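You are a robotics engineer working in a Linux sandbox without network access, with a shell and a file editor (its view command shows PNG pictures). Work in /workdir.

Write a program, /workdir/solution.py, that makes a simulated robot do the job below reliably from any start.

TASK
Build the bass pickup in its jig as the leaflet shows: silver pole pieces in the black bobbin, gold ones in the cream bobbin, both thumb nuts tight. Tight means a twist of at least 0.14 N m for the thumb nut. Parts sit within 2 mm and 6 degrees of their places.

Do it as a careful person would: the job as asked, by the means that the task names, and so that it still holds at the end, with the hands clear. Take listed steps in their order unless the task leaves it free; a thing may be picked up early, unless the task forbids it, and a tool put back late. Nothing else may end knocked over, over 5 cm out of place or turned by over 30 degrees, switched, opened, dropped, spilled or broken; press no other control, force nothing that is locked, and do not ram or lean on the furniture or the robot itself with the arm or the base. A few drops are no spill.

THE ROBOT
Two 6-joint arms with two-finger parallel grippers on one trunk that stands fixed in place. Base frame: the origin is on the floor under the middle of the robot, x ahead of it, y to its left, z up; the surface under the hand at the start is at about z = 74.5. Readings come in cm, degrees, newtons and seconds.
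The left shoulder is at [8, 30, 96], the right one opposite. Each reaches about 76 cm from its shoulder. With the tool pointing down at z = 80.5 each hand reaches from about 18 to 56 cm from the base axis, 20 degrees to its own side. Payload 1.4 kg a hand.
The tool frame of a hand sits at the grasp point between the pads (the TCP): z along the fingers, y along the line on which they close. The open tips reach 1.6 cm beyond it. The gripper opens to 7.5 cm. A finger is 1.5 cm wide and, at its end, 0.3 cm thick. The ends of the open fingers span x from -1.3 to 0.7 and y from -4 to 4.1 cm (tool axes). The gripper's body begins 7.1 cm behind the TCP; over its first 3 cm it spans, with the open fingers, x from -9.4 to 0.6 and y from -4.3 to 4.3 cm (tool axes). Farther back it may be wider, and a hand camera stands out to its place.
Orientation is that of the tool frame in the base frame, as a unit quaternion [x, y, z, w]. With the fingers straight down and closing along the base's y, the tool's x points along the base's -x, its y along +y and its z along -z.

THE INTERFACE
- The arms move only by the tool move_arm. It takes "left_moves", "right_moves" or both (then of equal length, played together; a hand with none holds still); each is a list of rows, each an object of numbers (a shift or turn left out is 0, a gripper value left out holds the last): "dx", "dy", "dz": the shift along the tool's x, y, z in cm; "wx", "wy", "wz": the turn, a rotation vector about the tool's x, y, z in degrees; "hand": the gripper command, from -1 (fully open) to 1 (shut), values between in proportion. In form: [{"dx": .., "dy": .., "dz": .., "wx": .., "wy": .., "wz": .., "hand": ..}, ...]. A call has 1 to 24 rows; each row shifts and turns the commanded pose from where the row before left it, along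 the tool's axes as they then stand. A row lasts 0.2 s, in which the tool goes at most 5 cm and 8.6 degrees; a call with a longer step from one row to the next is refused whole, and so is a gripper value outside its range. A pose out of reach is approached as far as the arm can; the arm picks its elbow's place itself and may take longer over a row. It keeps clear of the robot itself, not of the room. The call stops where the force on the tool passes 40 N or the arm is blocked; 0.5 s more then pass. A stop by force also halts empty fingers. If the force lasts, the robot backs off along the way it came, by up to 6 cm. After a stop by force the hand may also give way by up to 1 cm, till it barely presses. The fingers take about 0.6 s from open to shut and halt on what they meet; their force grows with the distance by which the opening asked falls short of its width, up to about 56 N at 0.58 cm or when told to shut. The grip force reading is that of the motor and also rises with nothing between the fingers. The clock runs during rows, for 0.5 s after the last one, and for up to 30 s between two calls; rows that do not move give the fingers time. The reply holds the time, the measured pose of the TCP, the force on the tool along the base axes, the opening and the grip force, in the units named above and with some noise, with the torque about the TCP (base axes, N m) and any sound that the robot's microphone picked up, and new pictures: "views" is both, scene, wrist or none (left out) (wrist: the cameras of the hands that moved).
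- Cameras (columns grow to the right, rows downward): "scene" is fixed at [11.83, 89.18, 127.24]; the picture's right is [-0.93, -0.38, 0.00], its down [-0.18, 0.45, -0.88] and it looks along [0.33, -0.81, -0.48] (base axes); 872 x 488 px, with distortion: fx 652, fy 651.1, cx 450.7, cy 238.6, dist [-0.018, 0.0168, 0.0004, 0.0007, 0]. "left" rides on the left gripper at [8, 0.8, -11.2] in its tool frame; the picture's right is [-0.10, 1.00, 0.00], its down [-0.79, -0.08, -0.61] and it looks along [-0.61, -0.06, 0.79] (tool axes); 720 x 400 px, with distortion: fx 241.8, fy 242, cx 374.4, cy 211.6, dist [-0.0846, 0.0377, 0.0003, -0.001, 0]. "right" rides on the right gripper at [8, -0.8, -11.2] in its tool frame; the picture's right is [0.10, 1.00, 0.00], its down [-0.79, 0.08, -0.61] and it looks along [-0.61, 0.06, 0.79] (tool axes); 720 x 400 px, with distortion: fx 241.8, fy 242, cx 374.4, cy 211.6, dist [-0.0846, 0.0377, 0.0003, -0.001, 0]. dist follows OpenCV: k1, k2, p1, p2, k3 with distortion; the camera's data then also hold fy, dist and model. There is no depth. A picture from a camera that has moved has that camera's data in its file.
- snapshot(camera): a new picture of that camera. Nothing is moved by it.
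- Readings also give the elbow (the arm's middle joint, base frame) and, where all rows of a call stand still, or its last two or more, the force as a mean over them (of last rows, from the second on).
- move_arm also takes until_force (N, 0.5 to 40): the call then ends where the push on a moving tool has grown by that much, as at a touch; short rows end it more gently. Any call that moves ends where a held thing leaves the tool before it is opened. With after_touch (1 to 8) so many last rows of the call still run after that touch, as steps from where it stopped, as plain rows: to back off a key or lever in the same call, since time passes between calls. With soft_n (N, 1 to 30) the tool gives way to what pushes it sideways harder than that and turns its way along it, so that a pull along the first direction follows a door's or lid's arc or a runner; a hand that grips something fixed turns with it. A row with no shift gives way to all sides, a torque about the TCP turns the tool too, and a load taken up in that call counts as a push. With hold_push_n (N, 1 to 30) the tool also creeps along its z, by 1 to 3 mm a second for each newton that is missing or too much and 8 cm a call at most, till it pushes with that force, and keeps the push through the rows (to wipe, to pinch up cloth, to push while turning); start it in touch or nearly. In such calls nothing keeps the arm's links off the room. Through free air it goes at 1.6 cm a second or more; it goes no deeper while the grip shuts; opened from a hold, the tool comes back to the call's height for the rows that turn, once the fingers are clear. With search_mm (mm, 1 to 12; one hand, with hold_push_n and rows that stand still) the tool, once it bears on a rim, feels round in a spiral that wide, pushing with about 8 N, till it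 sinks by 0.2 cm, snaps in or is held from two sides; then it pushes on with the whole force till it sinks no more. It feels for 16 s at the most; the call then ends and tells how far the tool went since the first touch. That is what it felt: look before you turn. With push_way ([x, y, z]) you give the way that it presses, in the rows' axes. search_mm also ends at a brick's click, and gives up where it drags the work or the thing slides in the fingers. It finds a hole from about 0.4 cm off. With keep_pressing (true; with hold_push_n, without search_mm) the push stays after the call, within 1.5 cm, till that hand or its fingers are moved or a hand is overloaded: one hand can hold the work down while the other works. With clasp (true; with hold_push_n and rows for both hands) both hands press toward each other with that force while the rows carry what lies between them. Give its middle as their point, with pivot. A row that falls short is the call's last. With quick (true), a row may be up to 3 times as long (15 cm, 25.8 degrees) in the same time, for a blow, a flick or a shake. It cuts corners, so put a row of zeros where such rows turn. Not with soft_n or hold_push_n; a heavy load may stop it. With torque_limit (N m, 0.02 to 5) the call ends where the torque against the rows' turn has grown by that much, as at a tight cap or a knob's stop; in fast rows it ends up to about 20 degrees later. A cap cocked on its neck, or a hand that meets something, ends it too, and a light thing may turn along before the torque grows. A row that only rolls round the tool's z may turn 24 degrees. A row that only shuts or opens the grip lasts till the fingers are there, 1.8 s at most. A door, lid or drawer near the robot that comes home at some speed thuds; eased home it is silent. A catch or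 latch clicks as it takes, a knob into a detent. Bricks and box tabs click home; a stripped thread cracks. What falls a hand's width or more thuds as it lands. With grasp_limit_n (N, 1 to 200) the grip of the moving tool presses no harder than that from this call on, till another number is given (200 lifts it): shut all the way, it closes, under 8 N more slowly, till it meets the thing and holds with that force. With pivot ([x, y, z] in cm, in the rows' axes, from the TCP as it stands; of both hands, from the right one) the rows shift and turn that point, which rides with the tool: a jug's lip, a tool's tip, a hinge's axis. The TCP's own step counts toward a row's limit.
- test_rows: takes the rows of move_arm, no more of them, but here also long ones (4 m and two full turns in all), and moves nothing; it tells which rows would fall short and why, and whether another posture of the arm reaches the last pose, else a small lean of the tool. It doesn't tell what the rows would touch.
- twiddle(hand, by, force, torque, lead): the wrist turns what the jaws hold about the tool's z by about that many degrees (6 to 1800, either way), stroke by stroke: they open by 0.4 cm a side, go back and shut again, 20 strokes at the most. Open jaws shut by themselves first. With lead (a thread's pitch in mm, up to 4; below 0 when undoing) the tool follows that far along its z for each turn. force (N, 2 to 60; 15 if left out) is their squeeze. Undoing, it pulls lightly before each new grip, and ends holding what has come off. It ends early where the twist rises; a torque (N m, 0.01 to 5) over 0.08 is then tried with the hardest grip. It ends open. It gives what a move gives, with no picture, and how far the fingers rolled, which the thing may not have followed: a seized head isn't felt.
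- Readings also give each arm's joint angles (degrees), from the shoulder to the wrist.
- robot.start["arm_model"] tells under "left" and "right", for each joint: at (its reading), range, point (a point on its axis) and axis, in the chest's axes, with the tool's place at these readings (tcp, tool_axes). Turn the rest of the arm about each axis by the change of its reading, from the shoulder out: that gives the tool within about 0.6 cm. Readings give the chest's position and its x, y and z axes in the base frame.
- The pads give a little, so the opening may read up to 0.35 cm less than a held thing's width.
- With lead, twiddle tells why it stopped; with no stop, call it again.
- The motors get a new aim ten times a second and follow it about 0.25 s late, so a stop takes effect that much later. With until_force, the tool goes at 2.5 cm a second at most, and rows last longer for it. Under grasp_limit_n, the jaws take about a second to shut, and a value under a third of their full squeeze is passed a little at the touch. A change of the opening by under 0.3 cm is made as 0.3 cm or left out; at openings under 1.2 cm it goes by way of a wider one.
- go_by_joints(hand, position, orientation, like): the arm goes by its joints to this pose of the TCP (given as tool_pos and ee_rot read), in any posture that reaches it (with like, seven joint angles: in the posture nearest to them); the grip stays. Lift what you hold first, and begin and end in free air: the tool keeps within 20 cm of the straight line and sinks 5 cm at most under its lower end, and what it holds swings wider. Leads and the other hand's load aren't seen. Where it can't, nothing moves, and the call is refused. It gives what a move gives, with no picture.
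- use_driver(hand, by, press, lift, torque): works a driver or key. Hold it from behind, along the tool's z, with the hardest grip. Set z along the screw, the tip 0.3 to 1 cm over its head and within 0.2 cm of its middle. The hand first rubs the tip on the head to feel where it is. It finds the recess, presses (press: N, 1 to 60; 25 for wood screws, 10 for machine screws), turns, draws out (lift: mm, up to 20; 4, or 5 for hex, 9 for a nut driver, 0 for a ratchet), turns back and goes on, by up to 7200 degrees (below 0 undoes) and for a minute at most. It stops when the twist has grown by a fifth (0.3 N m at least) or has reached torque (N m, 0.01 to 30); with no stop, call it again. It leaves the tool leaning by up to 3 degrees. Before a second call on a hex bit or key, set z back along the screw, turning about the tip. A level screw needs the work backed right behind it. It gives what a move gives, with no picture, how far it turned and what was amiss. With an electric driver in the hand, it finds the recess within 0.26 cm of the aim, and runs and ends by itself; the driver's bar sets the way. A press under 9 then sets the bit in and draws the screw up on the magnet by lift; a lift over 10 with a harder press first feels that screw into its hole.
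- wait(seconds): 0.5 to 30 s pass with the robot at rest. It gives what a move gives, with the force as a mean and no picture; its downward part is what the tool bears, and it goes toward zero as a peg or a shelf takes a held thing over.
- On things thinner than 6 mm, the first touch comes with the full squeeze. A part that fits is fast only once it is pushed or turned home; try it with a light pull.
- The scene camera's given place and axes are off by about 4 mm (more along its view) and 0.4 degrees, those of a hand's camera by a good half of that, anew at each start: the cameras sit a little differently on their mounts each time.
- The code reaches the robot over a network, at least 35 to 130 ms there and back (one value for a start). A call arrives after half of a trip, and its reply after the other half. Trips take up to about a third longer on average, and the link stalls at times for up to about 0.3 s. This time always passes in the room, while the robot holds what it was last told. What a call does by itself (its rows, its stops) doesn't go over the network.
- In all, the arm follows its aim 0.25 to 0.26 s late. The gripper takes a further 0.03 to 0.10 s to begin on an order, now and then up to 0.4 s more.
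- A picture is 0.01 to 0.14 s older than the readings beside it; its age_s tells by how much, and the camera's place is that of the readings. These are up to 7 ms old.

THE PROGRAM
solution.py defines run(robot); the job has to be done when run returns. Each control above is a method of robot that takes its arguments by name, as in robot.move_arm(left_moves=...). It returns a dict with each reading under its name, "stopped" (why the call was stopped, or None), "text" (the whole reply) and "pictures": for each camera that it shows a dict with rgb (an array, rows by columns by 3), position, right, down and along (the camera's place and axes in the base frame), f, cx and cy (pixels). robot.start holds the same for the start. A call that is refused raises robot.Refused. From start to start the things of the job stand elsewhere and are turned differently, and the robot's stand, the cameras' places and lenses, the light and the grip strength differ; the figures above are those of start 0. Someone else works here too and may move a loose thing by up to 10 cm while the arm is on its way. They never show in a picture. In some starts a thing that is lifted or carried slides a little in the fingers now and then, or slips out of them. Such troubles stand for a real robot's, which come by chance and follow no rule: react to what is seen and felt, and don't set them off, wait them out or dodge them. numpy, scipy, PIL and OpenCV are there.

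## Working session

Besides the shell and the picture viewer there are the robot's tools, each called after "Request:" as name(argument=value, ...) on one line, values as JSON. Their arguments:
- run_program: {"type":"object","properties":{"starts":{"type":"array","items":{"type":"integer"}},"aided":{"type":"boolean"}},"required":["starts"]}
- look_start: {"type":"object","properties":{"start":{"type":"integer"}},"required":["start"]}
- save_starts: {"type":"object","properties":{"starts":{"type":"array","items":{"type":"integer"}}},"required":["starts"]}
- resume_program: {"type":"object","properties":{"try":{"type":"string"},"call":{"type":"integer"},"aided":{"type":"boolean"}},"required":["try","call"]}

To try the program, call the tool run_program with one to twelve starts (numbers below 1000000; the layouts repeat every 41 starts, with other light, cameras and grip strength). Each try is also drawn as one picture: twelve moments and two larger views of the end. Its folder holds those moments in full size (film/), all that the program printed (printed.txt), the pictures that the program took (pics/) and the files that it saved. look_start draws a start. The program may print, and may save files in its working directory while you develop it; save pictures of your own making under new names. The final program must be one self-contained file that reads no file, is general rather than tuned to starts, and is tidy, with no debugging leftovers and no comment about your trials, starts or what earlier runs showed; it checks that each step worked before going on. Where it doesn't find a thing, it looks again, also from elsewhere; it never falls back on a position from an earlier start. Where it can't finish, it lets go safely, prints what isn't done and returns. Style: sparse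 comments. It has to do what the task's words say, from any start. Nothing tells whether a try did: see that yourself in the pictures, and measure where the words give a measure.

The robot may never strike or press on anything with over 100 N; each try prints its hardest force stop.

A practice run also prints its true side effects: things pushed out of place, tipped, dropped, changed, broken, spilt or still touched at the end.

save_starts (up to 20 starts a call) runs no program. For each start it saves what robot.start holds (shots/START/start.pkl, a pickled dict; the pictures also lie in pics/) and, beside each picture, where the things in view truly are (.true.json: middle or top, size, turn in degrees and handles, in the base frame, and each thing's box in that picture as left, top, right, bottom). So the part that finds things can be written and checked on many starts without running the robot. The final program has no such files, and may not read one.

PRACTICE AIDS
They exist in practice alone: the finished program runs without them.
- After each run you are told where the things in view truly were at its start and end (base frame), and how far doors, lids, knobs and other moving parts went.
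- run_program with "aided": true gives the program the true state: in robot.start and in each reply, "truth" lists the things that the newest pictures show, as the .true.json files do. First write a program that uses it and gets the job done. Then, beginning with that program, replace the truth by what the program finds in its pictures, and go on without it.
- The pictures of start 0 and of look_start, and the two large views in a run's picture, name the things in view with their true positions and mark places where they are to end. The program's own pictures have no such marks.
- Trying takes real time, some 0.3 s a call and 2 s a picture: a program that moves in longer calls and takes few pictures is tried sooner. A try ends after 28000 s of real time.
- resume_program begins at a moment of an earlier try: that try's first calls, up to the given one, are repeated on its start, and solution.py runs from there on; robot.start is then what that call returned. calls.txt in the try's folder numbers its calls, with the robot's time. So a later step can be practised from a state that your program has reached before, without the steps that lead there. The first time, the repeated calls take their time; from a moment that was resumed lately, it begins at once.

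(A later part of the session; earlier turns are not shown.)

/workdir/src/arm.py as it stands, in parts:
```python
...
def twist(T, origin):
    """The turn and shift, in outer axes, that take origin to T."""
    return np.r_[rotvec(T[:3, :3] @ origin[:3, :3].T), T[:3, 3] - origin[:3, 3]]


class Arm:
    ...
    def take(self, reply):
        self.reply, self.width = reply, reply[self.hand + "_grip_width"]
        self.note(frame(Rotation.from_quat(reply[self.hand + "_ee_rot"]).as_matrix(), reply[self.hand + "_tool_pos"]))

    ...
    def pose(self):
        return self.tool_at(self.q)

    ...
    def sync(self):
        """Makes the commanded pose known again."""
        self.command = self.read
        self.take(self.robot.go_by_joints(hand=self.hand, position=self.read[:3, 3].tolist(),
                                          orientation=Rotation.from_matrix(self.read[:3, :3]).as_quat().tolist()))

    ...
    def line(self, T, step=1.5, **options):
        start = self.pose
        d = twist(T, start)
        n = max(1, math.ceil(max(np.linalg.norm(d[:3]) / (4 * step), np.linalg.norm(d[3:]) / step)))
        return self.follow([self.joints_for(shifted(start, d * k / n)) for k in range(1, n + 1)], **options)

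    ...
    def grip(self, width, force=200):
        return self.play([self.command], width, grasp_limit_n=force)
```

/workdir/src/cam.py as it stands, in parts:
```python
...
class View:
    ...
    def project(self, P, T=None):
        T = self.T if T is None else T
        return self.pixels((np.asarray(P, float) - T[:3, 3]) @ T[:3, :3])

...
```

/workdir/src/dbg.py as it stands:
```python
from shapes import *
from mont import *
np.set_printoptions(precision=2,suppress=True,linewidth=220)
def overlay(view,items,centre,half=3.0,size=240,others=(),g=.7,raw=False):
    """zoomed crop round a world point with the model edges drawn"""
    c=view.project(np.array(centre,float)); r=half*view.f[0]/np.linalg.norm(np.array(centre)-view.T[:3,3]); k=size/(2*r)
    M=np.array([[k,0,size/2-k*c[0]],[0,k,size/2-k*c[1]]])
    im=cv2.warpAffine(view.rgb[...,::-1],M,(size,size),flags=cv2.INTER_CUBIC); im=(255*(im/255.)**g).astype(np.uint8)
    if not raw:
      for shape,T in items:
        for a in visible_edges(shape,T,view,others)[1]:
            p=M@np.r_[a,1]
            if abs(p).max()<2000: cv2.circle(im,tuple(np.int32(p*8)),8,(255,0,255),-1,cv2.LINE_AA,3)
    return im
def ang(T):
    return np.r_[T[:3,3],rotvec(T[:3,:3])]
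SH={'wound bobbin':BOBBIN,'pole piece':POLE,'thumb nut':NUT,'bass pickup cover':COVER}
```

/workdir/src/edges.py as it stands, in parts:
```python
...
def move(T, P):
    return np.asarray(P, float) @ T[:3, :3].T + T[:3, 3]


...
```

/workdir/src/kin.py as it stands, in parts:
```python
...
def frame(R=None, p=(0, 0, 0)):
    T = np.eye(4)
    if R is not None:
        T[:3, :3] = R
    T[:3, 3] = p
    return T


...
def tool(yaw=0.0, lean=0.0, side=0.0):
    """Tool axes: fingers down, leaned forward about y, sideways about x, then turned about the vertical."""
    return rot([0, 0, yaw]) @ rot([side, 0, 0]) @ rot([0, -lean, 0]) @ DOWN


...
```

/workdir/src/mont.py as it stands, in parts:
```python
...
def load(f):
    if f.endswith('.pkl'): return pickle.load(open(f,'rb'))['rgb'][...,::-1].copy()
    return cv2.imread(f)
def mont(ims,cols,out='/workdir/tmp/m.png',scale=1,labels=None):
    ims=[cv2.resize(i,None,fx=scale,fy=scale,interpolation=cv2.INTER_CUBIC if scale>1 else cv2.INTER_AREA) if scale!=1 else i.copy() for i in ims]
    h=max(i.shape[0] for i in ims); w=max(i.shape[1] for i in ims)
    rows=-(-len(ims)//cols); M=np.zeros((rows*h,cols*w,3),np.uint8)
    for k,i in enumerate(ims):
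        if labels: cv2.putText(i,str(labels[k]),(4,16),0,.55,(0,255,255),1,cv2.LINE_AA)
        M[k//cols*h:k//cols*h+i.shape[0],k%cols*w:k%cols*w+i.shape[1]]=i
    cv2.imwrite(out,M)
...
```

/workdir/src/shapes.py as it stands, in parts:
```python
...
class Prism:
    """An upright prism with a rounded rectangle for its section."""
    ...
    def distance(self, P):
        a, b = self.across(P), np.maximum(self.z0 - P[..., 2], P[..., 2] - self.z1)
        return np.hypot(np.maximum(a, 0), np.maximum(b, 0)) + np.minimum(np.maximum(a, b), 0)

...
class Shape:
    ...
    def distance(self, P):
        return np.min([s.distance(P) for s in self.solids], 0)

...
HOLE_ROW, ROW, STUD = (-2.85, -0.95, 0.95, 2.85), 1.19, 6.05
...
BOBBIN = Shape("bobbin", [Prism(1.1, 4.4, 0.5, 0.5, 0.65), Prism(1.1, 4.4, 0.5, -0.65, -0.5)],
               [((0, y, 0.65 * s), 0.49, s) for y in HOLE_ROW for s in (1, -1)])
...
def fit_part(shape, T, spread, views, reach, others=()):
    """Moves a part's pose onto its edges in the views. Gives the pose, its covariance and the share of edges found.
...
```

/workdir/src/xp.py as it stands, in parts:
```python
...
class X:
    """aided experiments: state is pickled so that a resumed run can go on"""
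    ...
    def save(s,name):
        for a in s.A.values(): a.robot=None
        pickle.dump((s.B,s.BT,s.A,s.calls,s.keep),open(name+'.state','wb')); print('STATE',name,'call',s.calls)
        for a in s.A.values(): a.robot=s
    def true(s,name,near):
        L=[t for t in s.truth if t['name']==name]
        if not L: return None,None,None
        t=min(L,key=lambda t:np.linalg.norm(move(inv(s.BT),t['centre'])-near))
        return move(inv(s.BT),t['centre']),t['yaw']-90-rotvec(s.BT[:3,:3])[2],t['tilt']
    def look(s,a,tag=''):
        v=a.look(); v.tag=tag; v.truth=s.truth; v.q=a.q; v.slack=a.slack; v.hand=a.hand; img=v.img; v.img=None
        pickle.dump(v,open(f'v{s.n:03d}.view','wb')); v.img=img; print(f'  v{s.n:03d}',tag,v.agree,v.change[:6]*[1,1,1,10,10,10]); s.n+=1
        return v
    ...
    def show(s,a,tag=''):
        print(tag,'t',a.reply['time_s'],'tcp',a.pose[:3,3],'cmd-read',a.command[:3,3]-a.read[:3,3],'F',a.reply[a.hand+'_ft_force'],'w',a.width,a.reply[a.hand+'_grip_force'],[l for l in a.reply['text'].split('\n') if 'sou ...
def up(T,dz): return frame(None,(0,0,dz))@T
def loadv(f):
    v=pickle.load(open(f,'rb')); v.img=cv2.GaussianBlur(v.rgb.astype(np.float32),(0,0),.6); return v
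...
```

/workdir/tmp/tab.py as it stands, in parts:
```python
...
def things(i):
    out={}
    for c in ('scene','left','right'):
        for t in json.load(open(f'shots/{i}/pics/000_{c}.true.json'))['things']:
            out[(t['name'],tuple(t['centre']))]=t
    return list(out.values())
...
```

```bash
cd /workdir; cat runs/013_start0/log.txt | sed 's/array//g; s/np.float64//g'
```

```text
  v000 survey 476 [-0.2  -0.32 -0.08 -5.51 -4.76 -1.73]
  v001 hover 199 [-0.1   0.34 -0.2   1.48  0.14 -0.05]
[-10.91  19.99   0.65  -0.    -0.   -11.38] 0.5265698773787844
  v002 low 178 [-0.01  0.11  0.22 -0.    0.7   0.19]
[-0.18  0.78  0.08 -0.25 -0.05  1.05]
down t 13.3 tcp [-11.03  19.95   1.93] cmd-read [-0.29 -0.18 -0.55] F [0.2, 0.3, 1.9] w 3.99 0.0 []
[-0.14  0.4   0.05 -0.12 -0.04 -0.02]
grip t 15.5 tcp [-11.    19.92   1.84] cmd-read [-0.32 -0.14 -0.46] F [3.0, 1.0, 4.2] w 2.13 13.5 []
  v003 gripped 167 [-0.03  0.01 -0.02 -0.14 -0.03  0.1 ]
held [  -0.01   -0.08    1.2   121.74 -121.73    9.89] 0.49577263258974286 [-10.97  19.99   0.65  -0.21  -0.48 -11.36]
lift t 17.1 tcp [-10.92  19.99   6.79] cmd-read [ 0.38 -0.01  0.81] F [1.5, 0.2, -2.8] w 2.13 13.5 []
  v004 lifted 208 [ 0.02 -0.04 -0.04  0.12 -0.12 -0.47]
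held [  -0.02   -0.09    1.3   121.3  -121.45   10.13] 0.5659135225487456
  v005 over 247 [ 0.33  0.1  -0.05 -1.46 -1.17 -0.81]
[-1.53 -0.05  5.37  0.63  0.3  -0.41] 0.653480482662412 (([-1.5, -0.1,  5.5]), (0.0), 1)
STATE over call 17
== try 0 0 False [-1.37  0.11  3.43  0.78  0.   -0.02]
0.1 t 26.9 tcp [-1.16 -0.21  4.56] cmd-read [ 0.25 -0.02 -0.39] F [-5.0, 1.3, 1.1] w 2.13 13.9 []
   read [-1.12 -0.13  3.21 -0.16 -0.35 -0.02]
-0.5 t 28.3 tcp [-1.11 -0.2   4.52] cmd-read [-0.32  0.32 -1.45] F [-1.6, -0.5, 3.8] w 2.13 13.6 []
   read [-1.07 -0.12  3.17 -0.33 -0.34  0.04]
-1.2 t 29.9 tcp [-1.1  -0.2   4.48] cmd-read [-0.3   0.47 -2.18] F [-2.8, 1.0, 7.4] w 2.13 14.0 []
   read [-1.06 -0.12  3.13 -0.32 -0.5   0.06]
  v006 pressed 232 [-0.02 -0.03 -0.03 -0.24 -0.39  0.97]
   seen [-1.16 -0.21  3.36  0.12  0.43 -0.71] 0.37457316242058336 (([-1.1, -0.2,  3.4]), (0.0), 0) H [   0.05   -0.03    1.21  122.23 -120.57   11.64]
== try 0.1 0 False [-1.14 -0.08  3.71 -0.1   0.36  0.42]
0.1 t 36.8 tcp [-1.15 -0.09  4.52] cmd-read [-0.18  0.36 -0.92] F [-1.0, -0.2, 3.0] w 2.13 12.9 []
   read [-1.11 -0.    3.17 -0.07 -0.14  0.14]
-0.5 t 38.0 tcp [-1.15 -0.2   4.49] cmd-read [ 0.04  0.12 -1.21] F [-1.2, 0.9, 5.0] w 2.13 13.2 []
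   read [-1.11 -0.12  3.15 -0.36 -0.22  0.1 ]
-1.2 t 39.8 tcp [-1.15 -0.08  4.4 ] cmd-read [-0.18  0.33 -2.1 ] F [-5.9, 1.8, 7.8] w 2.13 14.4 []
   read [-1.11 -0.01  3.06 -0.67 -0.21  0.16]
  v007 pressed 230 [ 0.01 -0.02  0.01  0.09  0.22  0.15]
   seen [-1.13 -0.03  3.21 -0.8   0.82 -0.24] 0.4365929542650974 (([-1.1,  0. ,  3.2]), (0.0), 1) H [  -0.01   -0.06    1.23  122.27 -121.36   11.04]
== try 0.2 0 True [-0.98 -0.04  3.71 -0.32  0.06  0.12]
0.1 t 43.5 tcp [-1.13 -0.07  4.64] cmd-read [-0.21  0.12 -1.05] F [-2.1, 1.9, 2.4] w 2.13 13.6 []
   read [-1.1   0.02  3.29  0.04  0.04  0.1 ]
-0.5 t 44.7 tcp [-1.11 -0.05  4.62] cmd-read [-0.16  0.18 -1.56] F [-1.3, 0.1, 4.7] w 2.13 13.7 []
   read [-1.08  0.04  3.27  0.04  0.05  0.16]
-1.2 t 46.5 tcp [-0.92 -0.25  4.5 ] cmd-read [-0.45  0.24 -2.13] F [-3.0, 2.0, 8.6] w 2.13 13.8 []
   read [-0.88 -0.18  3.16 -0.67 -0.4   0.11]
  v008 pressed 231 [ 0.13  0.    0.08  0.31  0.76 -0.29]
   seen [-0.85 -0.08  3.25  0.33 -0.58  0.14] 0.46480864400170774 (([-0.8, -0.1,  3.3]), (0.0), 0) H [  -0.01   -0.07    1.3   120.77 -120.46   10.89]
== try -0.15 0 False [-1.43 -0.04  3.46 -0.07  0.22 -0.08]
0.1 t 53.4 tcp [-1.49 -0.09  4.54] cmd-read [-0.16  0.38 -0.97] F [-1.5, 0.9, 3.3] w 2.13 13.4 []
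   read [-1.46 -0.    3.19  0.01  0.13 -0.07]
-0.5 t 54.6 tcp [-1.51 -0.15  4.51] cmd-read [-0.2   0.3  -1.49] F [-1.4, 0.7, 4.8] w 2.13 13.8 []
   read [-1.48 -0.06  3.16 -0.25  0.07 -0.01]
-1.2 t 56.2 tcp [-1.47 -0.13  4.48] cmd-read [-0.21  0.4  -2.22] F [-1.2, -0.6, 5.3] w 2.13 13.6 []
   read [-1.44 -0.05  3.13 -0.25  0.07 -0.03]
  v009 pressed 233 [-0.11  0.05 -0.17 -0.7  -1.    0.52]
   seen [-1.51 -0.16  3.23  0.07 -0.02 -0.31] 0.43890001842461046 (([-1.5, -0.2,  3.3]), (0.0), 1) H [  -0.03   -0.09    1.31  121.22 -120.61   10.43]
== try 0 0.15 False [-1.29  0.17  3.46 -0.21 -0.16  0.37]
0.1 t 63.0 tcp [-1.17  0.1   4.57] cmd-read [ 0.19  0.03 -0.46] F [-4.4, 1.7, 2.1] w 2.13 13.6 []
   read [-1.13  0.2   3.22  0.17 -0.17 -0.11]
-0.5 t 64.2 tcp [-1.21  0.04  4.49] cmd-read [-0.51  0.04 -1.42] F [-1.6, 1.4, 4.3] w 2.13 13.3 []
   read [-1.18  0.12  3.15 -0.11 -0.14 -0.04]
-1.2 t 65.9 tcp [-1.21  0.01  4.44] cmd-read [-0.48  0.19 -2.12] F [-3.3, 0.5, 6.9] w 2.13 13.4 []
   read [-1.18  0.09  3.1  -0.18 -0.07 -0.11]
  v010 pressed 230 [ 0.15 -0.07  0.23  1.04  1.3  -0.04]
   seen [-1.15  0.27  3.22  0.95  0.38 -0.09] 0.44045073670149176 (([-1.1,  0.3,  3.2]), (0.0), 1) H [  -0.     -0.06    1.25  121.23 -120.54   11.82]
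== try 0 -0.25 False [-1.24 -0.26  3.71  0.03  0.4   0.01]
0.1 t 73.0 tcp [-1.3  -0.35  4.67] cmd-read [-0.33  0.15 -1.04] F [1.0, -0.4, 3.5] w 2.13 13.2 []
   read [-1.27 -0.27  3.32 -0.12  0.09 -0.04]
-0.5 t 74.2 tcp [-1.27 -0.35  4.57] cmd-read [-0.35  0.24 -1.6 ] F [-1.1, 0.5, 3.8] w 2.13 13.3 []
   read [-1.24 -0.26  3.23 -0.2   0.01 -0.06]
-1.2 t 75.8 tcp [-1.26 -0.4   4.49] cmd-read [-0.41  0.24 -2.22] F [0.0, 0.3, 6.5] w 2.13 13.7 []
   read [-1.22 -0.32  3.15 -0.29 -0.07 -0.03]
  v011 pressed 233 [-0.04  0.06 -0.06 -0.38 -0.65  0.17]
   seen [-1.29 -0.36  3.25  0.07 -0.11 -0.06] 0.49897299875069484 (([-1.3, -0.4,  3.3]), (0.0), 1) H [  -0.01   -0.1     1.29  121.08 -120.87   10.45]
== try 0 0 False [-1.12 -0.21  3.54 -0.02 -0.08 -0.1 ]
0.1 t 82.5 tcp [-1.27 -0.25  4.6 ] cmd-read [-0.33  0.41 -0.97] F [2.1, -0.9, 2.7] w 2.13 13.7 []
   read [-1.23 -0.17  3.25 -0.08 -0.14 -0.04]
-0.5 t 83.7 tcp [-1.26 -0.26  4.55] cmd-read [-0.34  0.41 -1.51] F [1.5, -0.8, 4.4] w 2.13 13.8 []
   read [-1.23 -0.17  3.2  -0.14 -0.07 -0.06]
-1.2 t 85.3 tcp [-1.26 -0.24  4.5 ] cmd-read [-0.31  0.54 -2.22] F [-1.8, 0.7, 7.8] w 2.13 13.7 []
   read [-1.23 -0.17  3.15 -0.41 -0.08 -0.05]
  v012 pressed 233 [-0.04 -0.02 -0.11 -0.29 -0.52  0.34]
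   seen [-1.27 -0.21  3.22  0.13 -0.13 -0.23] 0.4705019680441356 (([-1.3, -0.2,  3.3]), (-1.0), 1) H [  -0.01   -0.1     1.31  121.03 -120.73   10.79]
  v013 released 235 [ 0.16  0.12  0.08  0.13  0.45 -1.51]
(([-1.2, -0.2,  3.3]), (0.0), 0)
STATE black call 94
```

```bash
cd /workdir; cat > tmp/vv.py <<'E'
import sys; sys.path[:0]=['/workdir/src']
from xp import *
import glob
run=glob.glob(f'/workdir/runs/{sys.argv[1]}_*')[0]; sc=float(sys.argv[2]); box=eval(sys.argv[3]); ims=[]; L=[]
for k in sys.argv[4:]:
    v=loadv(f'{run}/v{int(k):03d}.view'); im=v.rgb[box[1]:box[3],box[0]:box[2],::-1]; ims.append((255*(im/255.)**.75).astype(np.uint8)); L.append(f'{k} {v.tag}')
mont(ims,max(1,int(1500/(sc*(box[2]-box[0])))),scale=sc,labels=L)
E
python tmp/vv.py 013 2 "(200,40,560,320)" 3 5 7 13
```

```text
(no output)
```

View /workdir/tmp/m.png

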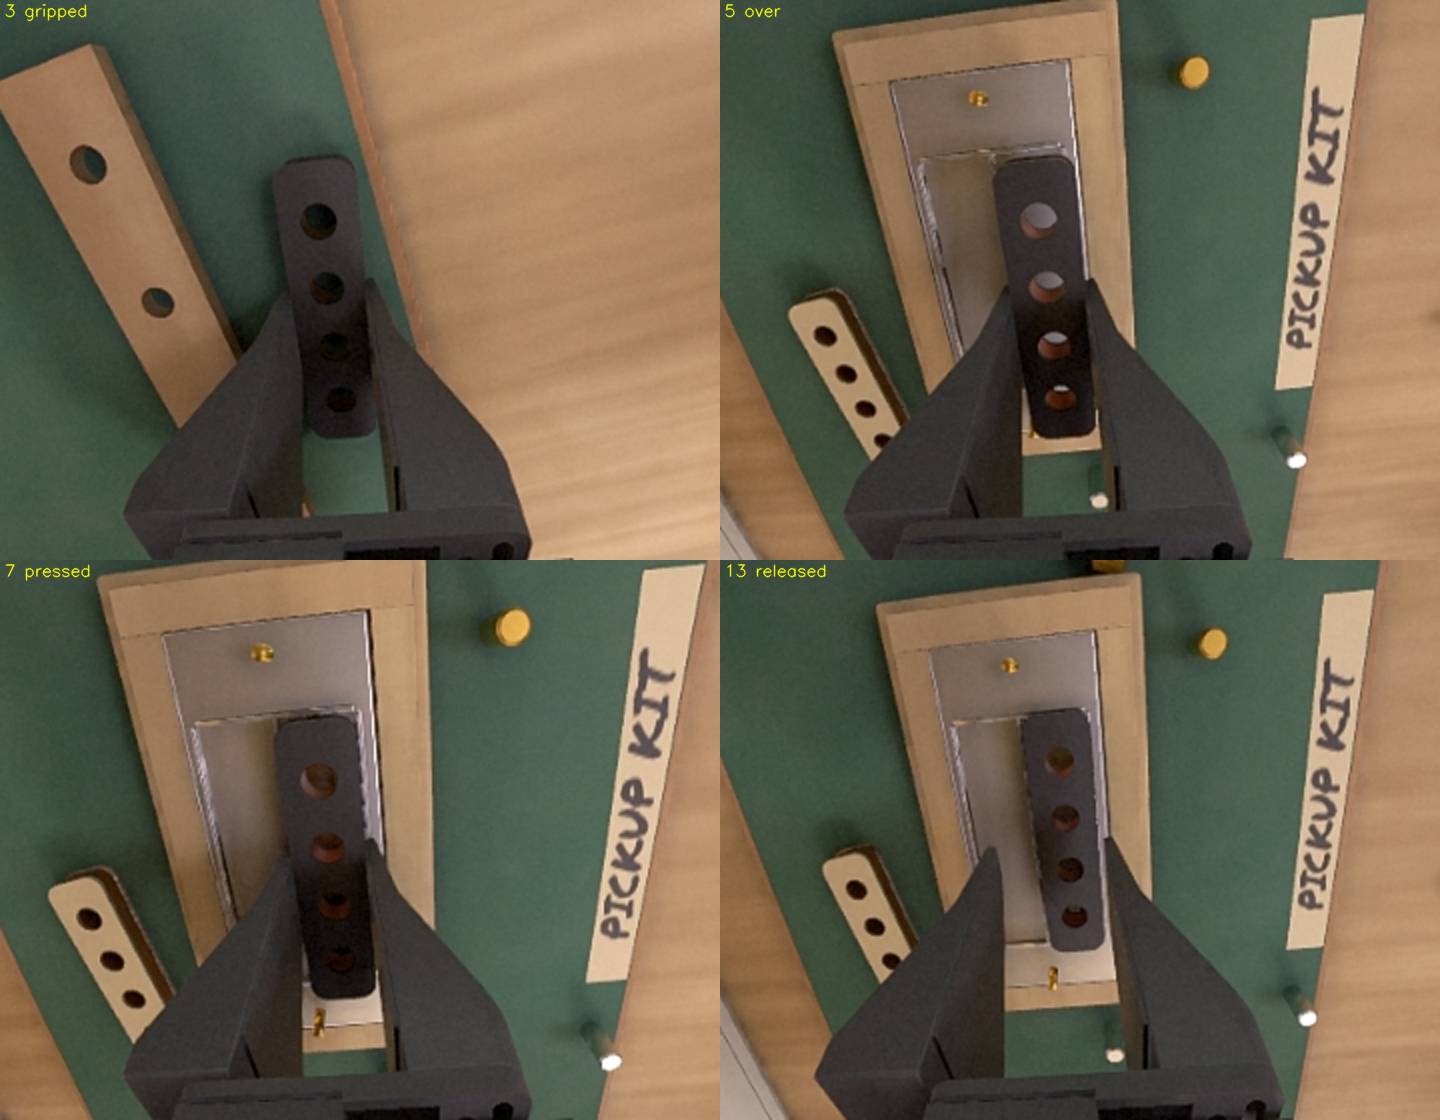

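```bash
cd /workdir; sed -n 15,19p runs/013_start0/calls.txt; cat > solution.py <<'E'
import sys
sys.path.insert(0,'/workdir/src')
from xp import *
def run(robot):
    x=X(robot,'/workdir/runs/013_start0/over.state'); a=x.A['left']; H=x.keep['H']
    seat=frame(None,(-ROW,0,PLATE+.65))
    def seen(tag):
        nonlocal H
        v=x.look(a,tag); T2,S,sc=fit_part(BOBBIN,v.tool@H,np.diag([2,2,2,.2,.2,.2])**2,[v],.3); print('   seen',ang(T2),round(sc,2),x.true('wound bobbin',seat[:3,3]),'H',ang(inv(T2)@v.tool)); return inv(v.tool)@T2
    for dx,dy in ((.1,.1),(-.15,.1),(0,-.2)):
        goal=frame(None,(dx,dy,0))@seat
        a.line(up(goal,1.3)@inv(H)); a.line(up(goal,.4)@inv(H),.3); print('== search',dx,dy,ang(a.pose@H))
        way=(a.read[:3,:3].T@[0,0,-1.]).tolist()
        a.take(x.move_arm(left_moves=[{}]*3,hold_push_n=6,search_mm=4,push_way=way)); print(a.reply['text'][:400].split('time_s')[0],a.reply['stopped']); x.show(a); print('   read',ang(a.pose@H)); seen('searched'); a.sync()
    a.line(up(seat,1.5)@inv(H)); H=seen('up')
    for sx,sy,tx,ty in ((-1,1,12,3),(-1,-1,12,3),(1,1,12,3)):
        c=np.array([sx*1.1,sy*4.4,-.65]); tilt=seat@frame(None,c)@frame(rot([-sy*ty,sx*tx,0]))@frame(None,-c)
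        off=frame(None,(-sx*.25,-sy*.3,0))
        a.line(up(off@tilt,1.5)@inv(H)); a.line(up(off@tilt,.5)@inv(H),.3); print('== tilt',sx,sy,ang(a.pose@H)-ang(tilt))
        a.line(up(off@tilt,-.4)@inv(H),.3,free=False); print('   down',ang(a.pose@H)-ang(tilt)); x.show(a)
        for k in (.3,.7):
            a.line(frame(None,(sx*k,sy*k,-.4))@tilt@inv(H),.2,free=False); print('   push',ang(a.pose@H)-ang(tilt)); x.show(a)
        seen('corner'); print('   want',ang(tilt))
        a.line(frame(None,(sx*.5,sy*.5,-.5))@seat@inv(H),.3,free=False); print('   flat',ang(a.pose@H)-ang(seat)); x.show(a); seen('flat')
        a.line(up(a.pose,1.5))
    sys.stdout=x.out
E
```

```text
15 17.2 s snapshot
16 19.8 s move_arm
17 19.9 s snapshot
18 21.0 s move_arm
19 21.8 s move_arm
```

Request:
resume_program(try="013_start0", call=17, aided=true)

```text
start 0: the program ran to its end; ended at 118 s after 44 calls; force stops 0; side effects: bp coil black is still touched; picture: runs/014_start0/film.png
truly, at the start (base frame, cm): wound bobbin middle [38.6, 30.0, 76.0], turned 79.0 degrees; pole piece middle [47.1, 21.5, 76.5], turned -180.0 degrees; pole piece middle [35.7, -21.8, 75.6], turned 71.0 degrees; pole piece middle [48.8, 47.9, 75.6], turned 6.0 degrees; pole piece middle [37.8, 20.1, 76.5], turned 158.0 degrees; wound bobbin middle [57.3, 14.7, 76.0], turned 99.0 degrees; pole piece middle [28.6, -11.8, 75.6], turned -88.0 degrees; pole piece middle [30.2, 2.8, 75.6], turned -21.0 degrees; pole piece middle [42.8, 3.8, 76.5], turned 109.0 degrees; pole piece middle [29.2, 14.9, 75.6], turned -11.0 degrees; bass pickup cover middle [60.7, -8.7, 76.4], turned -115.0 degrees; thumb nut middle [48.6, -15.4, 76.4], turned -23.0 degrees; thumb nut middle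 [46.4, -0.1, 76.5], turned 63.0 degrees; pickup baseplate middle [49.5, 10.0, 78.2], turned -90.0 degrees; pickup kit board middle [49.5, 10.0, 76.1], turned -90.0 degrees; yellow band t-shirt middle [51.2, 60.8, 78.0], its own corners (two of the hem, then the upper outer ends) [[55.4, 63.4, 74.6], [51.5, 59.7, 74.6], [39.9, 63.5, 74.6], [48.2, 64.4, 74.6]], the middle of its top edge [48.1, 62.9, 80.3], 16% lying open
truly, at the end (base frame, cm): wound bobbin middle [49.0, 10.5, 80.2], turned 90.0 degrees; pole piece middle [47.1, 21.5, 76.5], turned -180.0 degrees; pole piece middle [35.7, -21.8, 75.6], turned 71.0 degrees; pole piece middle [48.8, 47.9, 75.6], turned 6.0 degrees; pole piece middle [37.8, 20.1, 76.5], turned 158.0 degrees; wound bobbin middle [57.3, 14.7, 76.0], turned 99.0 degrees; pole piece middle [28.6, -11.8, 75.6], turned -88.0 degrees; pole piece middle [30.2, 2.8, 75.6], turned -21.0 degrees; pole piece middle [42.8, 3.8, 76.5], turned 109.0 degrees; pole piece middle [29.2, 14.9, 75.6], turned -11.0 degrees; bass pickup cover middle [60.7, -8.7, 76.4], turned -115.0 degrees; thumb nut middle [48.6, -15.5, 76.4], turned -23.0 degrees; thumb nut middle [46.6, -0.1, 76.4], turned 27.0 degrees; pickup baseplate middle [49.6, 9.9, 78.2], turned -90.0 degrees; pickup kit board middle [49.5, 10.0, 76.1], turned -90.0 degrees; pickup leaflet middle [78.0, 10.0, 87.8], turned -90.0 degrees
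```

```bash
cd /workdir; cat runs/014*/log.txt | sed 's/array//g; s/np.float64//g'
```

```text
== search 0.1 0.1 [-1.29  0.15  3.25  0.27  0.54  0.1 ]
 None
 t 40.1 tcp [-1.2  -0.15  4.29] cmd-read [-0.05  0.28 -0.23] F [-0.6, 1.5, 9.5] w 2.13 14.0 []
   read [-1.16 -0.12  2.94 -2.81 -0.21  0.19]
  v000 searched 228 [-0.22 -0.03  0.11  0.86  1.59  1.6 ]
   seen [-1.13 -0.09  3.31 -0.75  0.52 -0.43] 0.41 (([-1.1,  0. ,  3.2]), (0.0), 2) H [   0.      0.04    1.14  121.07 -119.54   13.41]
== search -0.15 0.1 [-0.92 -0.1   3.69 -0.18 -1.13 -0.02]
 None
 t 61.6 tcp [-0.59 -0.14  4.43] cmd-read [-0.48 -0.25  0.13] F [1.0, 0.5, 9.7] w 2.13 13.6 []
   read [-0.46 -0.16  3.09 -4.65 -4.   -0.59]
  v001 searched 225 [-0.26 -0.11 -0.35 -0.99 -2.1   0.87]
   seen [-0.52 -0.42  3.23 -1.17 -4.12 -1.08] 0.53 (([-0.5, -0.4,  3.3]), (-1.0), 3) H [  -0.02   -0.02    1.28  119.5  -118.83   13.95]
== search 0 -0.2 [-1.13 -0.16  3.34  0.01 -0.14 -0.26]
 None
 t 82.5 tcp [-1.16 -0.27  4.42] cmd-read [-0.35 -0.11 -0.39] F [-0.9, 0.1, 6.5] w 2.13 13.1 []
   read [-1.11 -0.26  3.07 -3.4  -0.73 -0.21]
  v002 searched 232 [0.04 0.06 0.23 0.66 1.7  0.03]
   seen [-1.13 -0.08  3.33 -1.17  0.06 -0.39] 0.39 (([-1.1,  0. ,  3.2]), (0.0), 1) H [   0.     -0.01    1.12  120.96 -119.85   13.32]
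  v003 up 237 [ 0.2   0.12 -0.   -0.43 -0.04 -1.61]
   seen [-1.38  0.23  4.25  4.14  0.56 -0.34] 0.57 (([-1.4,  0.2,  4.3]), (0.0), 5) H [  -0.02   -0.03    1.27  119.71 -118.73   13.85]
== tilt -1 1 [ 0.03 -0.33  0.36  0.23  0.13 -0.26]
   down [ 0.23 -0.28  0.1  -0.52  0.01 -0.12]
 t 88.2 tcp [-1.43 -0.19  4.72] cmd-read [-0.19  0.   -1.12] F [-2.0, 0.1, 3.9] w 2.13 13.4 []
   push [ 0.19 -0.08  0.26 -0.77 -1.37 -0.12]
 t 89.8 tcp [-1.5   0.02  4.87] cmd-read [-0.02  0.54  0.14] F [4.8, -2.3, -1.0] w 2.13 13.6 []
   push [-0.08  0.19  0.26 -0.65 -1.82 -0.22]
 t 91.8 tcp [-1.78  0.29  4.88] cmd-read [-0.59  0.8  -0.02] F [5.7, -3.1, -1.7] w 2.13 13.6 []
  v004 corner 236 [ 0.06 -0.19 -0.29 -0.36 -1.76 -1.19]
   seen [ -1.47   0.01   3.7   -4.17 -13.15  -0.7 ] 0.46 (([-1.4,  0. ,  3.6]), (-1.0), 13) H [  -0.01    0.02    1.11  120.39 -119.48   14.13]
   want [ -1.37   0.05   3.39  -3.   -12.     0.  ]
   flat [-0.09  0.12  0.29 -1.3  -1.16  0.04]
 t 95.2 tcp [-1.33  0.12  4.5 ] cmd-read [-0.35  0.39 -0.97] F [-3.9, 0.9, 2.8] w 2.13 13.4 []
  v005 flat 237 [ 0.2  -0.03 -0.03 -0.43 -0.37 -0.13]
   seen [-1.31  0.16  3.24  0.13 -0.99  0.28] 0.52 (([-1.3,  0.1,  3.3]), (0.0), 0) H [  -0.03   -0.01    1.31  118.8  -118.45   15.28]
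== tilt -1 -1 [ 0.05  0.3   0.38 -0.13  0.27 -0.07]
   down [ 0.15  0.37  0.04  0.07  0.09 -0.05]
 t 99.8 tcp [-1.5   0.23  4.66] cmd-read [ 0.04  0.1  -1.14] F [-0.4, 0.8, 2.5] w 2.13 13.5 []
   push [ 0.21  0.08  0.05  0.22 -0.59  0.7 ]
 t 101.4 tcp [-1.46 -0.07  4.67] cmd-read [-0.32 -0.45 -0.36] F [-1.4, 1.8, 4.3] w 2.13 13.8 []
   push [-0.04 -0.26  0.14  0.2  -1.02  1.01]
 t 103.4 tcp [-1.72 -0.41  4.76] cmd-read [-0.32 -0.88  0.45] F [3.1, 1.7, -0.4] w 2.13 13.7 []
  v006 corner 216 [ 0.19  0.01  0.19  0.83  1.53 -1.24]
   seen [ -1.41  -0.11   3.49   3.82 -11.61   1.03] 0.47 (([-1.4, -0.1,  3.5]), (2.0), 12) H [  -0.02   -0.02    1.22  120.15 -119.06   15.86]
   want [ -1.37  -0.05   3.39   3.   -12.     0.  ]
   flat [-0.04 -0.48  0.29 -0.83 -0.93  0.42]
 t 106.6 tcp [-1.28 -0.5   4.5 ] cmd-read [-0.45 -0.23 -0.94] F [-4.4, 1.4, 2.6] w 2.13 13.2 []
  v007 flat 220 [ 0.11 -0.01  0.2   0.68  1.06  0.17]
   seen [-1.23 -0.35  3.35 -0.57  0.62  0.04] 0.39 (([-1.1, -0.4,  3.3]), (1.0), 0) H [   0.01   -0.01    1.2   120.72 -119.06   15.8 ]
== tilt 1 1 [-0.01 -0.38  0.42  0.04 -0.3   0.22]
   down [ 0.05 -0.38  0.11 -0.29 -0.87 -0.2 ]
 t 111.4 tcp [-0.74 -0.3   4.74] cmd-read [-0.39  0.24 -1.24] F [-0.6, 0.8, 3.9] w 2.13 13.2 []
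   push [ 0.14  0.07  0.1  -0.09 -0.14 -0.47]
 t 113.0 tcp [-0.63  0.15  4.74] cmd-read [ 0.18  0.51 -0.96] F [-6.5, 0.6, 1.2] w 2.13 13.7 []
   push [ 0.43  0.51  0.08 -0.08  0.29 -0.77]
 t 114.6 tcp [-0.33  0.59  4.71] cmd-read [ 0.28  0.46 -0.93] F [-4.9, -0.1, 3.2] w 2.13 13.6 []
  v008 corner 230 [-0.08 -0.01 -0.23 -1.06 -1.39  0.34]
   seen [-0.73  0.41  3.6  -1.81 13.83 -2.96] 0.32 (([-0.6,  0.4,  3.6]), (-1.0), 13) H [   0.02    0.01    1.19  121.17 -117.01   17.37]
   want [-1.01  0.05  3.39 -3.   12.    0.  ]
   flat [ 0.8   0.41  0.45 -1.18 -0.53  0.1 ]
 t 117.5 tcp [-0.42  0.41  4.66] cmd-read [ 0.21  0.07 -0.12] F [4.0, -0.5, 1.3] w 2.13 13.7 []
  v009 flat 239 [-0.15  0.18  0.09  0.15  0.97  0.19]
   seen [-0.38  0.49  3.4   0.95 -0.34  0.2 ] 0.55 (([-0.4,  0.5,  3.5]), (0.0), 2) H [  -0.03    0.01    1.29  118.45 -117.47   16.04]
```

```bash
cd /workdir; python - <<'E'
import sys; sys.path[:0]=['/workdir/src','/workdir/tmp']
from xp import *; import tab
print([t for t in tab.things(0) if 'base' in t['name'] or 'board' in t['name'] or 'cover' in t['name']])
import json; print(json.load(open('shots/0/pics/000_scene.true.json')).keys())
V=pickle.load(open('tmp/V0.pkl','rb'))
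c=np.array([0,0,2.3]); V=[v for v in V if (lambda u:100<u[0]<620 and 30<u[1]<200)(v.project(c))]
V.sort(key=lambda v:np.linalg.norm(v.T[:3,3]-c)); ims=[]
for v in V[:6]:
    print(v.T[:3,3]); ims.append(overlay(v,[],c,8.5,720)[140:580])
mont(ims,2)
E
```

```text
[{'name': 'bass pickup cover', 'centre': [60.7, -8.7, 76.4], 'size': [13.8, 5.4, 2.0], 'yaw': -115.0, 'tilt': 0, 'foot_top_z': [75.4, 77.4]}, {'name': 'pickup baseplate', 'centre': [49.5, 10.0, 78.2], 'size': [13.8, 5.6, 1.6], 'yaw': -90.0, 'tilt': 0, 'foot_top_z': [77.4, 79.0], 'box': [575, 250, 667, 281]}, {'name': 'pickup kit board', 'centre': [49.5, 10.0, 76.1], 'size': [62.0, 27.0, 3.2], 'yaw': -90.0, 'tilt': 0, 'foot_top_z': [74.5, 77.7], 'box': [463, 166, 815, 330]}]
dict_keys(['time_s', 'things'])
[-0.15 11.43 12.02]
[-8.3  -4.15 14.16]
[-7.16  6.07 14.32]
[ 0.03  8.61 15.17]
[-10.85   0.66  13.54]
[-7.71  0.4  16.65]
```

View /workdir/tmp/m.png

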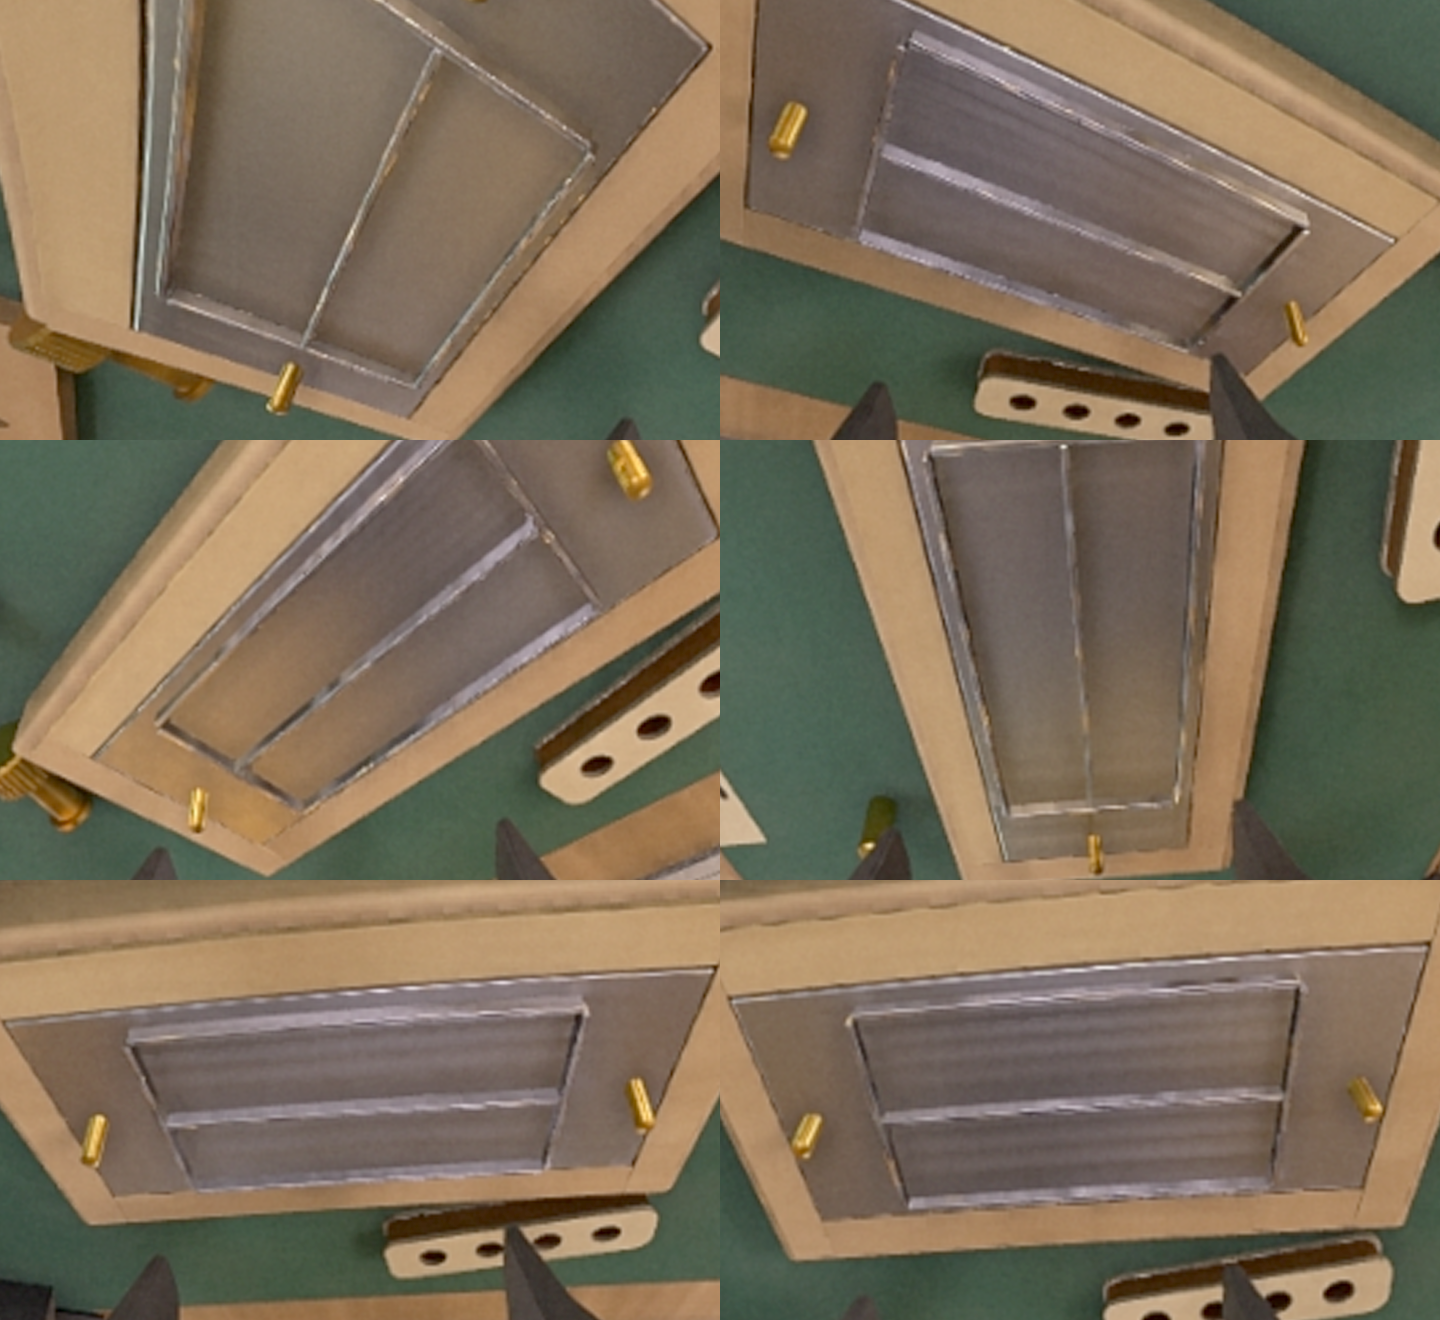

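```bash
cd /workdir; cat > src/clear.py <<'E'
from shapes import *

FINGER_SECTIONS = [(1.6, -0.6, 0.3), (1.2, -0.9, 0.34), (0.8, -1.25, 0.4), (0.4, -1.6, 0.46), (0.0, -1.9, 0.52), (-0.6, -2.4, 0.62),
                   (-1.3, -3.05, 0.75), (-2.3, -3.9, 1.1), (-3.3, -5.0, 1.5), (-4.2, -6.2, 1.85), (-5.5, -9.4, 2.4)]
FINGER_POINTS = np.array([(x, y, z) for z, back, thick in FINGER_SECTIONS
                          for x in np.linspace(0.65, back, 2 + int((0.65 - back) / (0.45 - 0.12 * min(z, 0))))
                          for y in (0.0, 0.3 + (thick - 0.3) * (1 - 0.6 * (0.65 - x) / (0.65 - back)))])


def lattice(xs, ys, zs):
    return np.stack(np.meshgrid(xs, ys, zs), -1).reshape(-1, 3)


BODY_POINTS = np.concatenate([
    lattice(np.linspace(-9.4, 0.7, 7), np.linspace(-4.3, 4.3, 7), [-7.0, -10.0]),
    lattice([-14.0, -11.5, -9.0, -4.4, -1.4], [-3.0, 0.0, 3.0], [-14.0, -17.0, -20.0]),
    lattice([7.4, 9.0, 10.7], [-2.1, -0.7, 0.7, 2.1], [-10.3, -13.2]), lattice([2.0, 3.5, 5.0, 6.5], [-0.7, 0.7], [-11.4])])


def finger_points(width):
    P = FINGER_POINTS + [0, width / 2, 0]
    return np.concatenate([P, P * [1, -1, 1]])
E
cat > solution.py <<'E'
import sys
sys.path.insert(0,'/workdir/src')
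from xp import *
from clear import *
BLOCK=Prism(1.1,4.4,.5,-.65,.65)
def run(robot):
    x=X(robot,'/workdir/runs/013_start0/black.state'); a=x.A['left']; H=x.keep['H']
    seat=frame(None,(-ROW,0,PLATE+.65))
    def seen(T,tag):
        v=x.look(a,tag); T2,S,sc=fit_part(BOBBIN,T,np.diag([1.5,5,2,.2,.2,.2])**2,[v],.3); print('   seen',ang(T2),round(sc,2),x.true('wound bobbin',T[:3,3])); return T2
    def push(T,d,dist,R):
        d=np.array(d,float); F=finger_points(0)@R.T; tip=F[np.argmin(F[:,2])]
        p=T[:3,3].copy(); p[:2]-=(R@[0,0,1.6])[:2]; p[2]=3.05-tip[2]
        s=next(s for s in np.arange(0,9,.02) if BLOCK.distance(move(inv(T),F+p-s*d)).min()>0)
        P=frame(R,p-s*d); back=frame(None,-.35*d)@P
        a.line(up(back,2)); a.line(back,.7); print('  start',twist(a.pose,back)); goal=frame(None,dist*d)@P; a.line(goal,.15,free=False); print('  end',twist(a.pose,goal)); x.show(a)
        a.line(frame(None,-.3*d)@a.pose,.3); a.line(up(a.pose,2.5))
    R=tool(90,-10); a.grip(0); T=seen(frame(None,(-1.2,-.2,3.25)),'first')
    push(T,(0,1,0),-T[1,3]+.2,R); T=seen(T,'pushed y')
    for k in range(3):
        if T[2,3]<3.02: break
        s=np.sign(-ROW-T[0,3]); push(T,(s,0,0),abs(-ROW-T[0,3])+.2,R); T=seen(T,'pushed x')
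    x.save('seated')
    sys.stdout=x.out
E
```

```text
(no output)
```

Request:
resume_program(try="013_start0", call=94, aided=true)

```text
start 0: the program ran to its end; ended at 115 s after 26 calls; force stops 0; side effects: none; picture: runs/015_start0/film.png
truly, at the start (base frame, cm): wound bobbin middle [38.6, 30.0, 76.0], turned 79.0 degrees; pole piece middle [47.1, 21.5, 76.5], turned -180.0 degrees; pole piece middle [35.7, -21.8, 75.6], turned 71.0 degrees; pole piece middle [48.8, 47.9, 75.6], turned 6.0 degrees; pole piece middle [37.8, 20.1, 76.5], turned 158.0 degrees; wound bobbin middle [57.3, 14.7, 76.0], turned 99.0 degrees; pole piece middle [28.6, -11.8, 75.6], turned -88.0 degrees; pole piece middle [30.2, 2.8, 75.6], turned -21.0 degrees; pole piece middle [42.8, 3.8, 76.5], turned 109.0 degrees; pole piece middle [29.2, 14.9, 75.6], turned -11.0 degrees; bass pickup cover middle [60.7, -8.7, 76.4], turned -115.0 degrees; thumb nut middle [48.6, -15.4, 76.4], turned -23.0 degrees; thumb nut middle [46.4, -0.1, 76.5], turned 63.0 degrees; pickup baseplate middle [49.5, 10.0, 78.2], turned -90.0 degrees; pickup kit board middle [49.5, 10.0, 76.1], turned -90.0 degrees; yellow band t-shirt middle [51.2, 60.8, 78.0], its own corners (two of the hem, then the upper outer ends) [[55.4, 63.4, 74.6], [51.5, 59.7, 74.6], [39.9, 63.5, 74.6], [48.2, 64.4, 74.6]], the middle of its top edge [48.1, 62.9, 80.3], 16% lying open
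truly, at the end (base frame, cm): wound bobbin middle [48.3, 10.0, 78.3], turned 90.0 degrees; pole piece middle [47.1, 21.5, 76.5], turned -180.0 degrees; pole piece middle [35.7, -21.8, 75.6], turned 71.0 degrees; pole piece middle [48.8, 47.9, 75.6], turned 6.0 degrees; pole piece middle [37.8, 20.1, 76.5], turned 158.0 degrees; wound bobbin middle [57.3, 14.7, 76.0], turned 99.0 degrees; pole piece middle [28.6, -11.8, 75.6], turned -88.0 degrees; pole piece middle [30.2, 2.8, 75.6], turned -21.0 degrees; pole piece middle [42.8, 3.8, 76.5], turned 109.0 degrees; pole piece middle [29.2, 14.9, 75.6], turned -11.0 degrees; bass pickup cover middle [60.7, -8.7, 76.4], turned -115.0 degrees; thumb nut middle [48.6, -15.4, 76.4], turned -23.0 degrees; thumb nut middle [46.6, -0.1, 76.4], turned 27.0 degrees; pickup baseplate middle [49.5, 10.0, 78.2], turned -90.0 degrees; pickup kit board middle [49.5, 10.0, 76.1], turned -90.0 degrees; pickup leaflet middle [78.0, 10.0, 87.8], turned -90.0 degrees
```

```bash
cd /workdir; cat runs/015*/log.txt | sed 's/array//g; s/np.float64//g'; tail -3 runs/015*/calls.txt
```

```text
  v000 first 283 [-0.02 -0.03 -0.01  0.1   0.13  0.12]
   seen [-1.23 -0.24  3.33 -0.01  0.6  -0.57] 0.62 (([-1.2, -0.2,  3.3]), (0.0), 0)
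  start [-0.    0.05 -0.09 -0.09  0.    0.18]
  end [-0.2  -0.06 -0.59 -0.05 -0.51  0.23]
 t 95.3 tcp [-1.28 -5.81  4.96] cmd-read [0.14 0.38 0.57] F [4.9, -1.7, -1.5] w 0.0 38.8 []
  v001 pushed y 253 [ 0.1   0.05  0.01  0.25  0.51 -1.29]
   seen [-1.18 -0.21  3.34 -0.04 -0.37 -0.15] 0.62 (([-1.1,  0. ,  2.9]), (0.0), 0)
  start [ 0.22  0.34  0.11 -0.08 -0.06  0.1 ]
  end [ 0.07  0.19  0.   -0.   -0.04  0.07]
 t 101.8 tcp [0.11 0.03 4.8 ] cmd-read [ 0.18 -0.14  0.72] F [5.0, -1.2, -1.1] w 0.0 38.7 []
  v002 pushed x 289 [ 0.06  0.04  0.   -0.14 -0.03 -0.26]
   seen [-1.12 -0.14  3.23 -0.71 -1.45  0.21] 0.54 (([-1.2,  0. ,  2.9]), (0.0), 0)
  start [ 0.11  0.31 -0.15 -0.27 -0.04 -0.26]
  end [-0.05  0.01 -0.27  0.05 -0.04  0.04]
 t 107.2 tcp [0.12 0.1  4.77] cmd-read [ 0.15 -0.06  0.7 ] F [5.4, -1.3, -0.9] w 0.0 38.4 []
  v003 pushed x 287 [ 0.01  0.01 -0.04 -0.12 -0.38 -0.02]
   seen [-1.12 -0.07  3.08 -0.68 -3.24  0.38] 0.51 (([-1.2,  0. ,  2.9]), (0.0), 0)
  start [ 0.09  0.31 -0.09 -0.01 -0.03 -0.08]
  end [ 0.   -0.07 -0.1   0.08  0.03  0.05]
 t 113.3 tcp [0.11 0.24 4.78] cmd-read [ 0.12 -0.08  0.7 ] F [5.6, -1.9, -0.6] w 0.0 38.5 []
  v004 pushed x 302 [ 0.03  0.04 -0.03 -0.14  0.06 -0.26]
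   seen [-1.12 -0.06  3.04 -0.8  -4.63  0.27] 0.51 (([-1.2,  0. ,  2.9]), (0.0), 0)
STATE seated call 120
118 114.1 s move_arm
119 115.1 s move_arm
120 115.2 s snapshot
```

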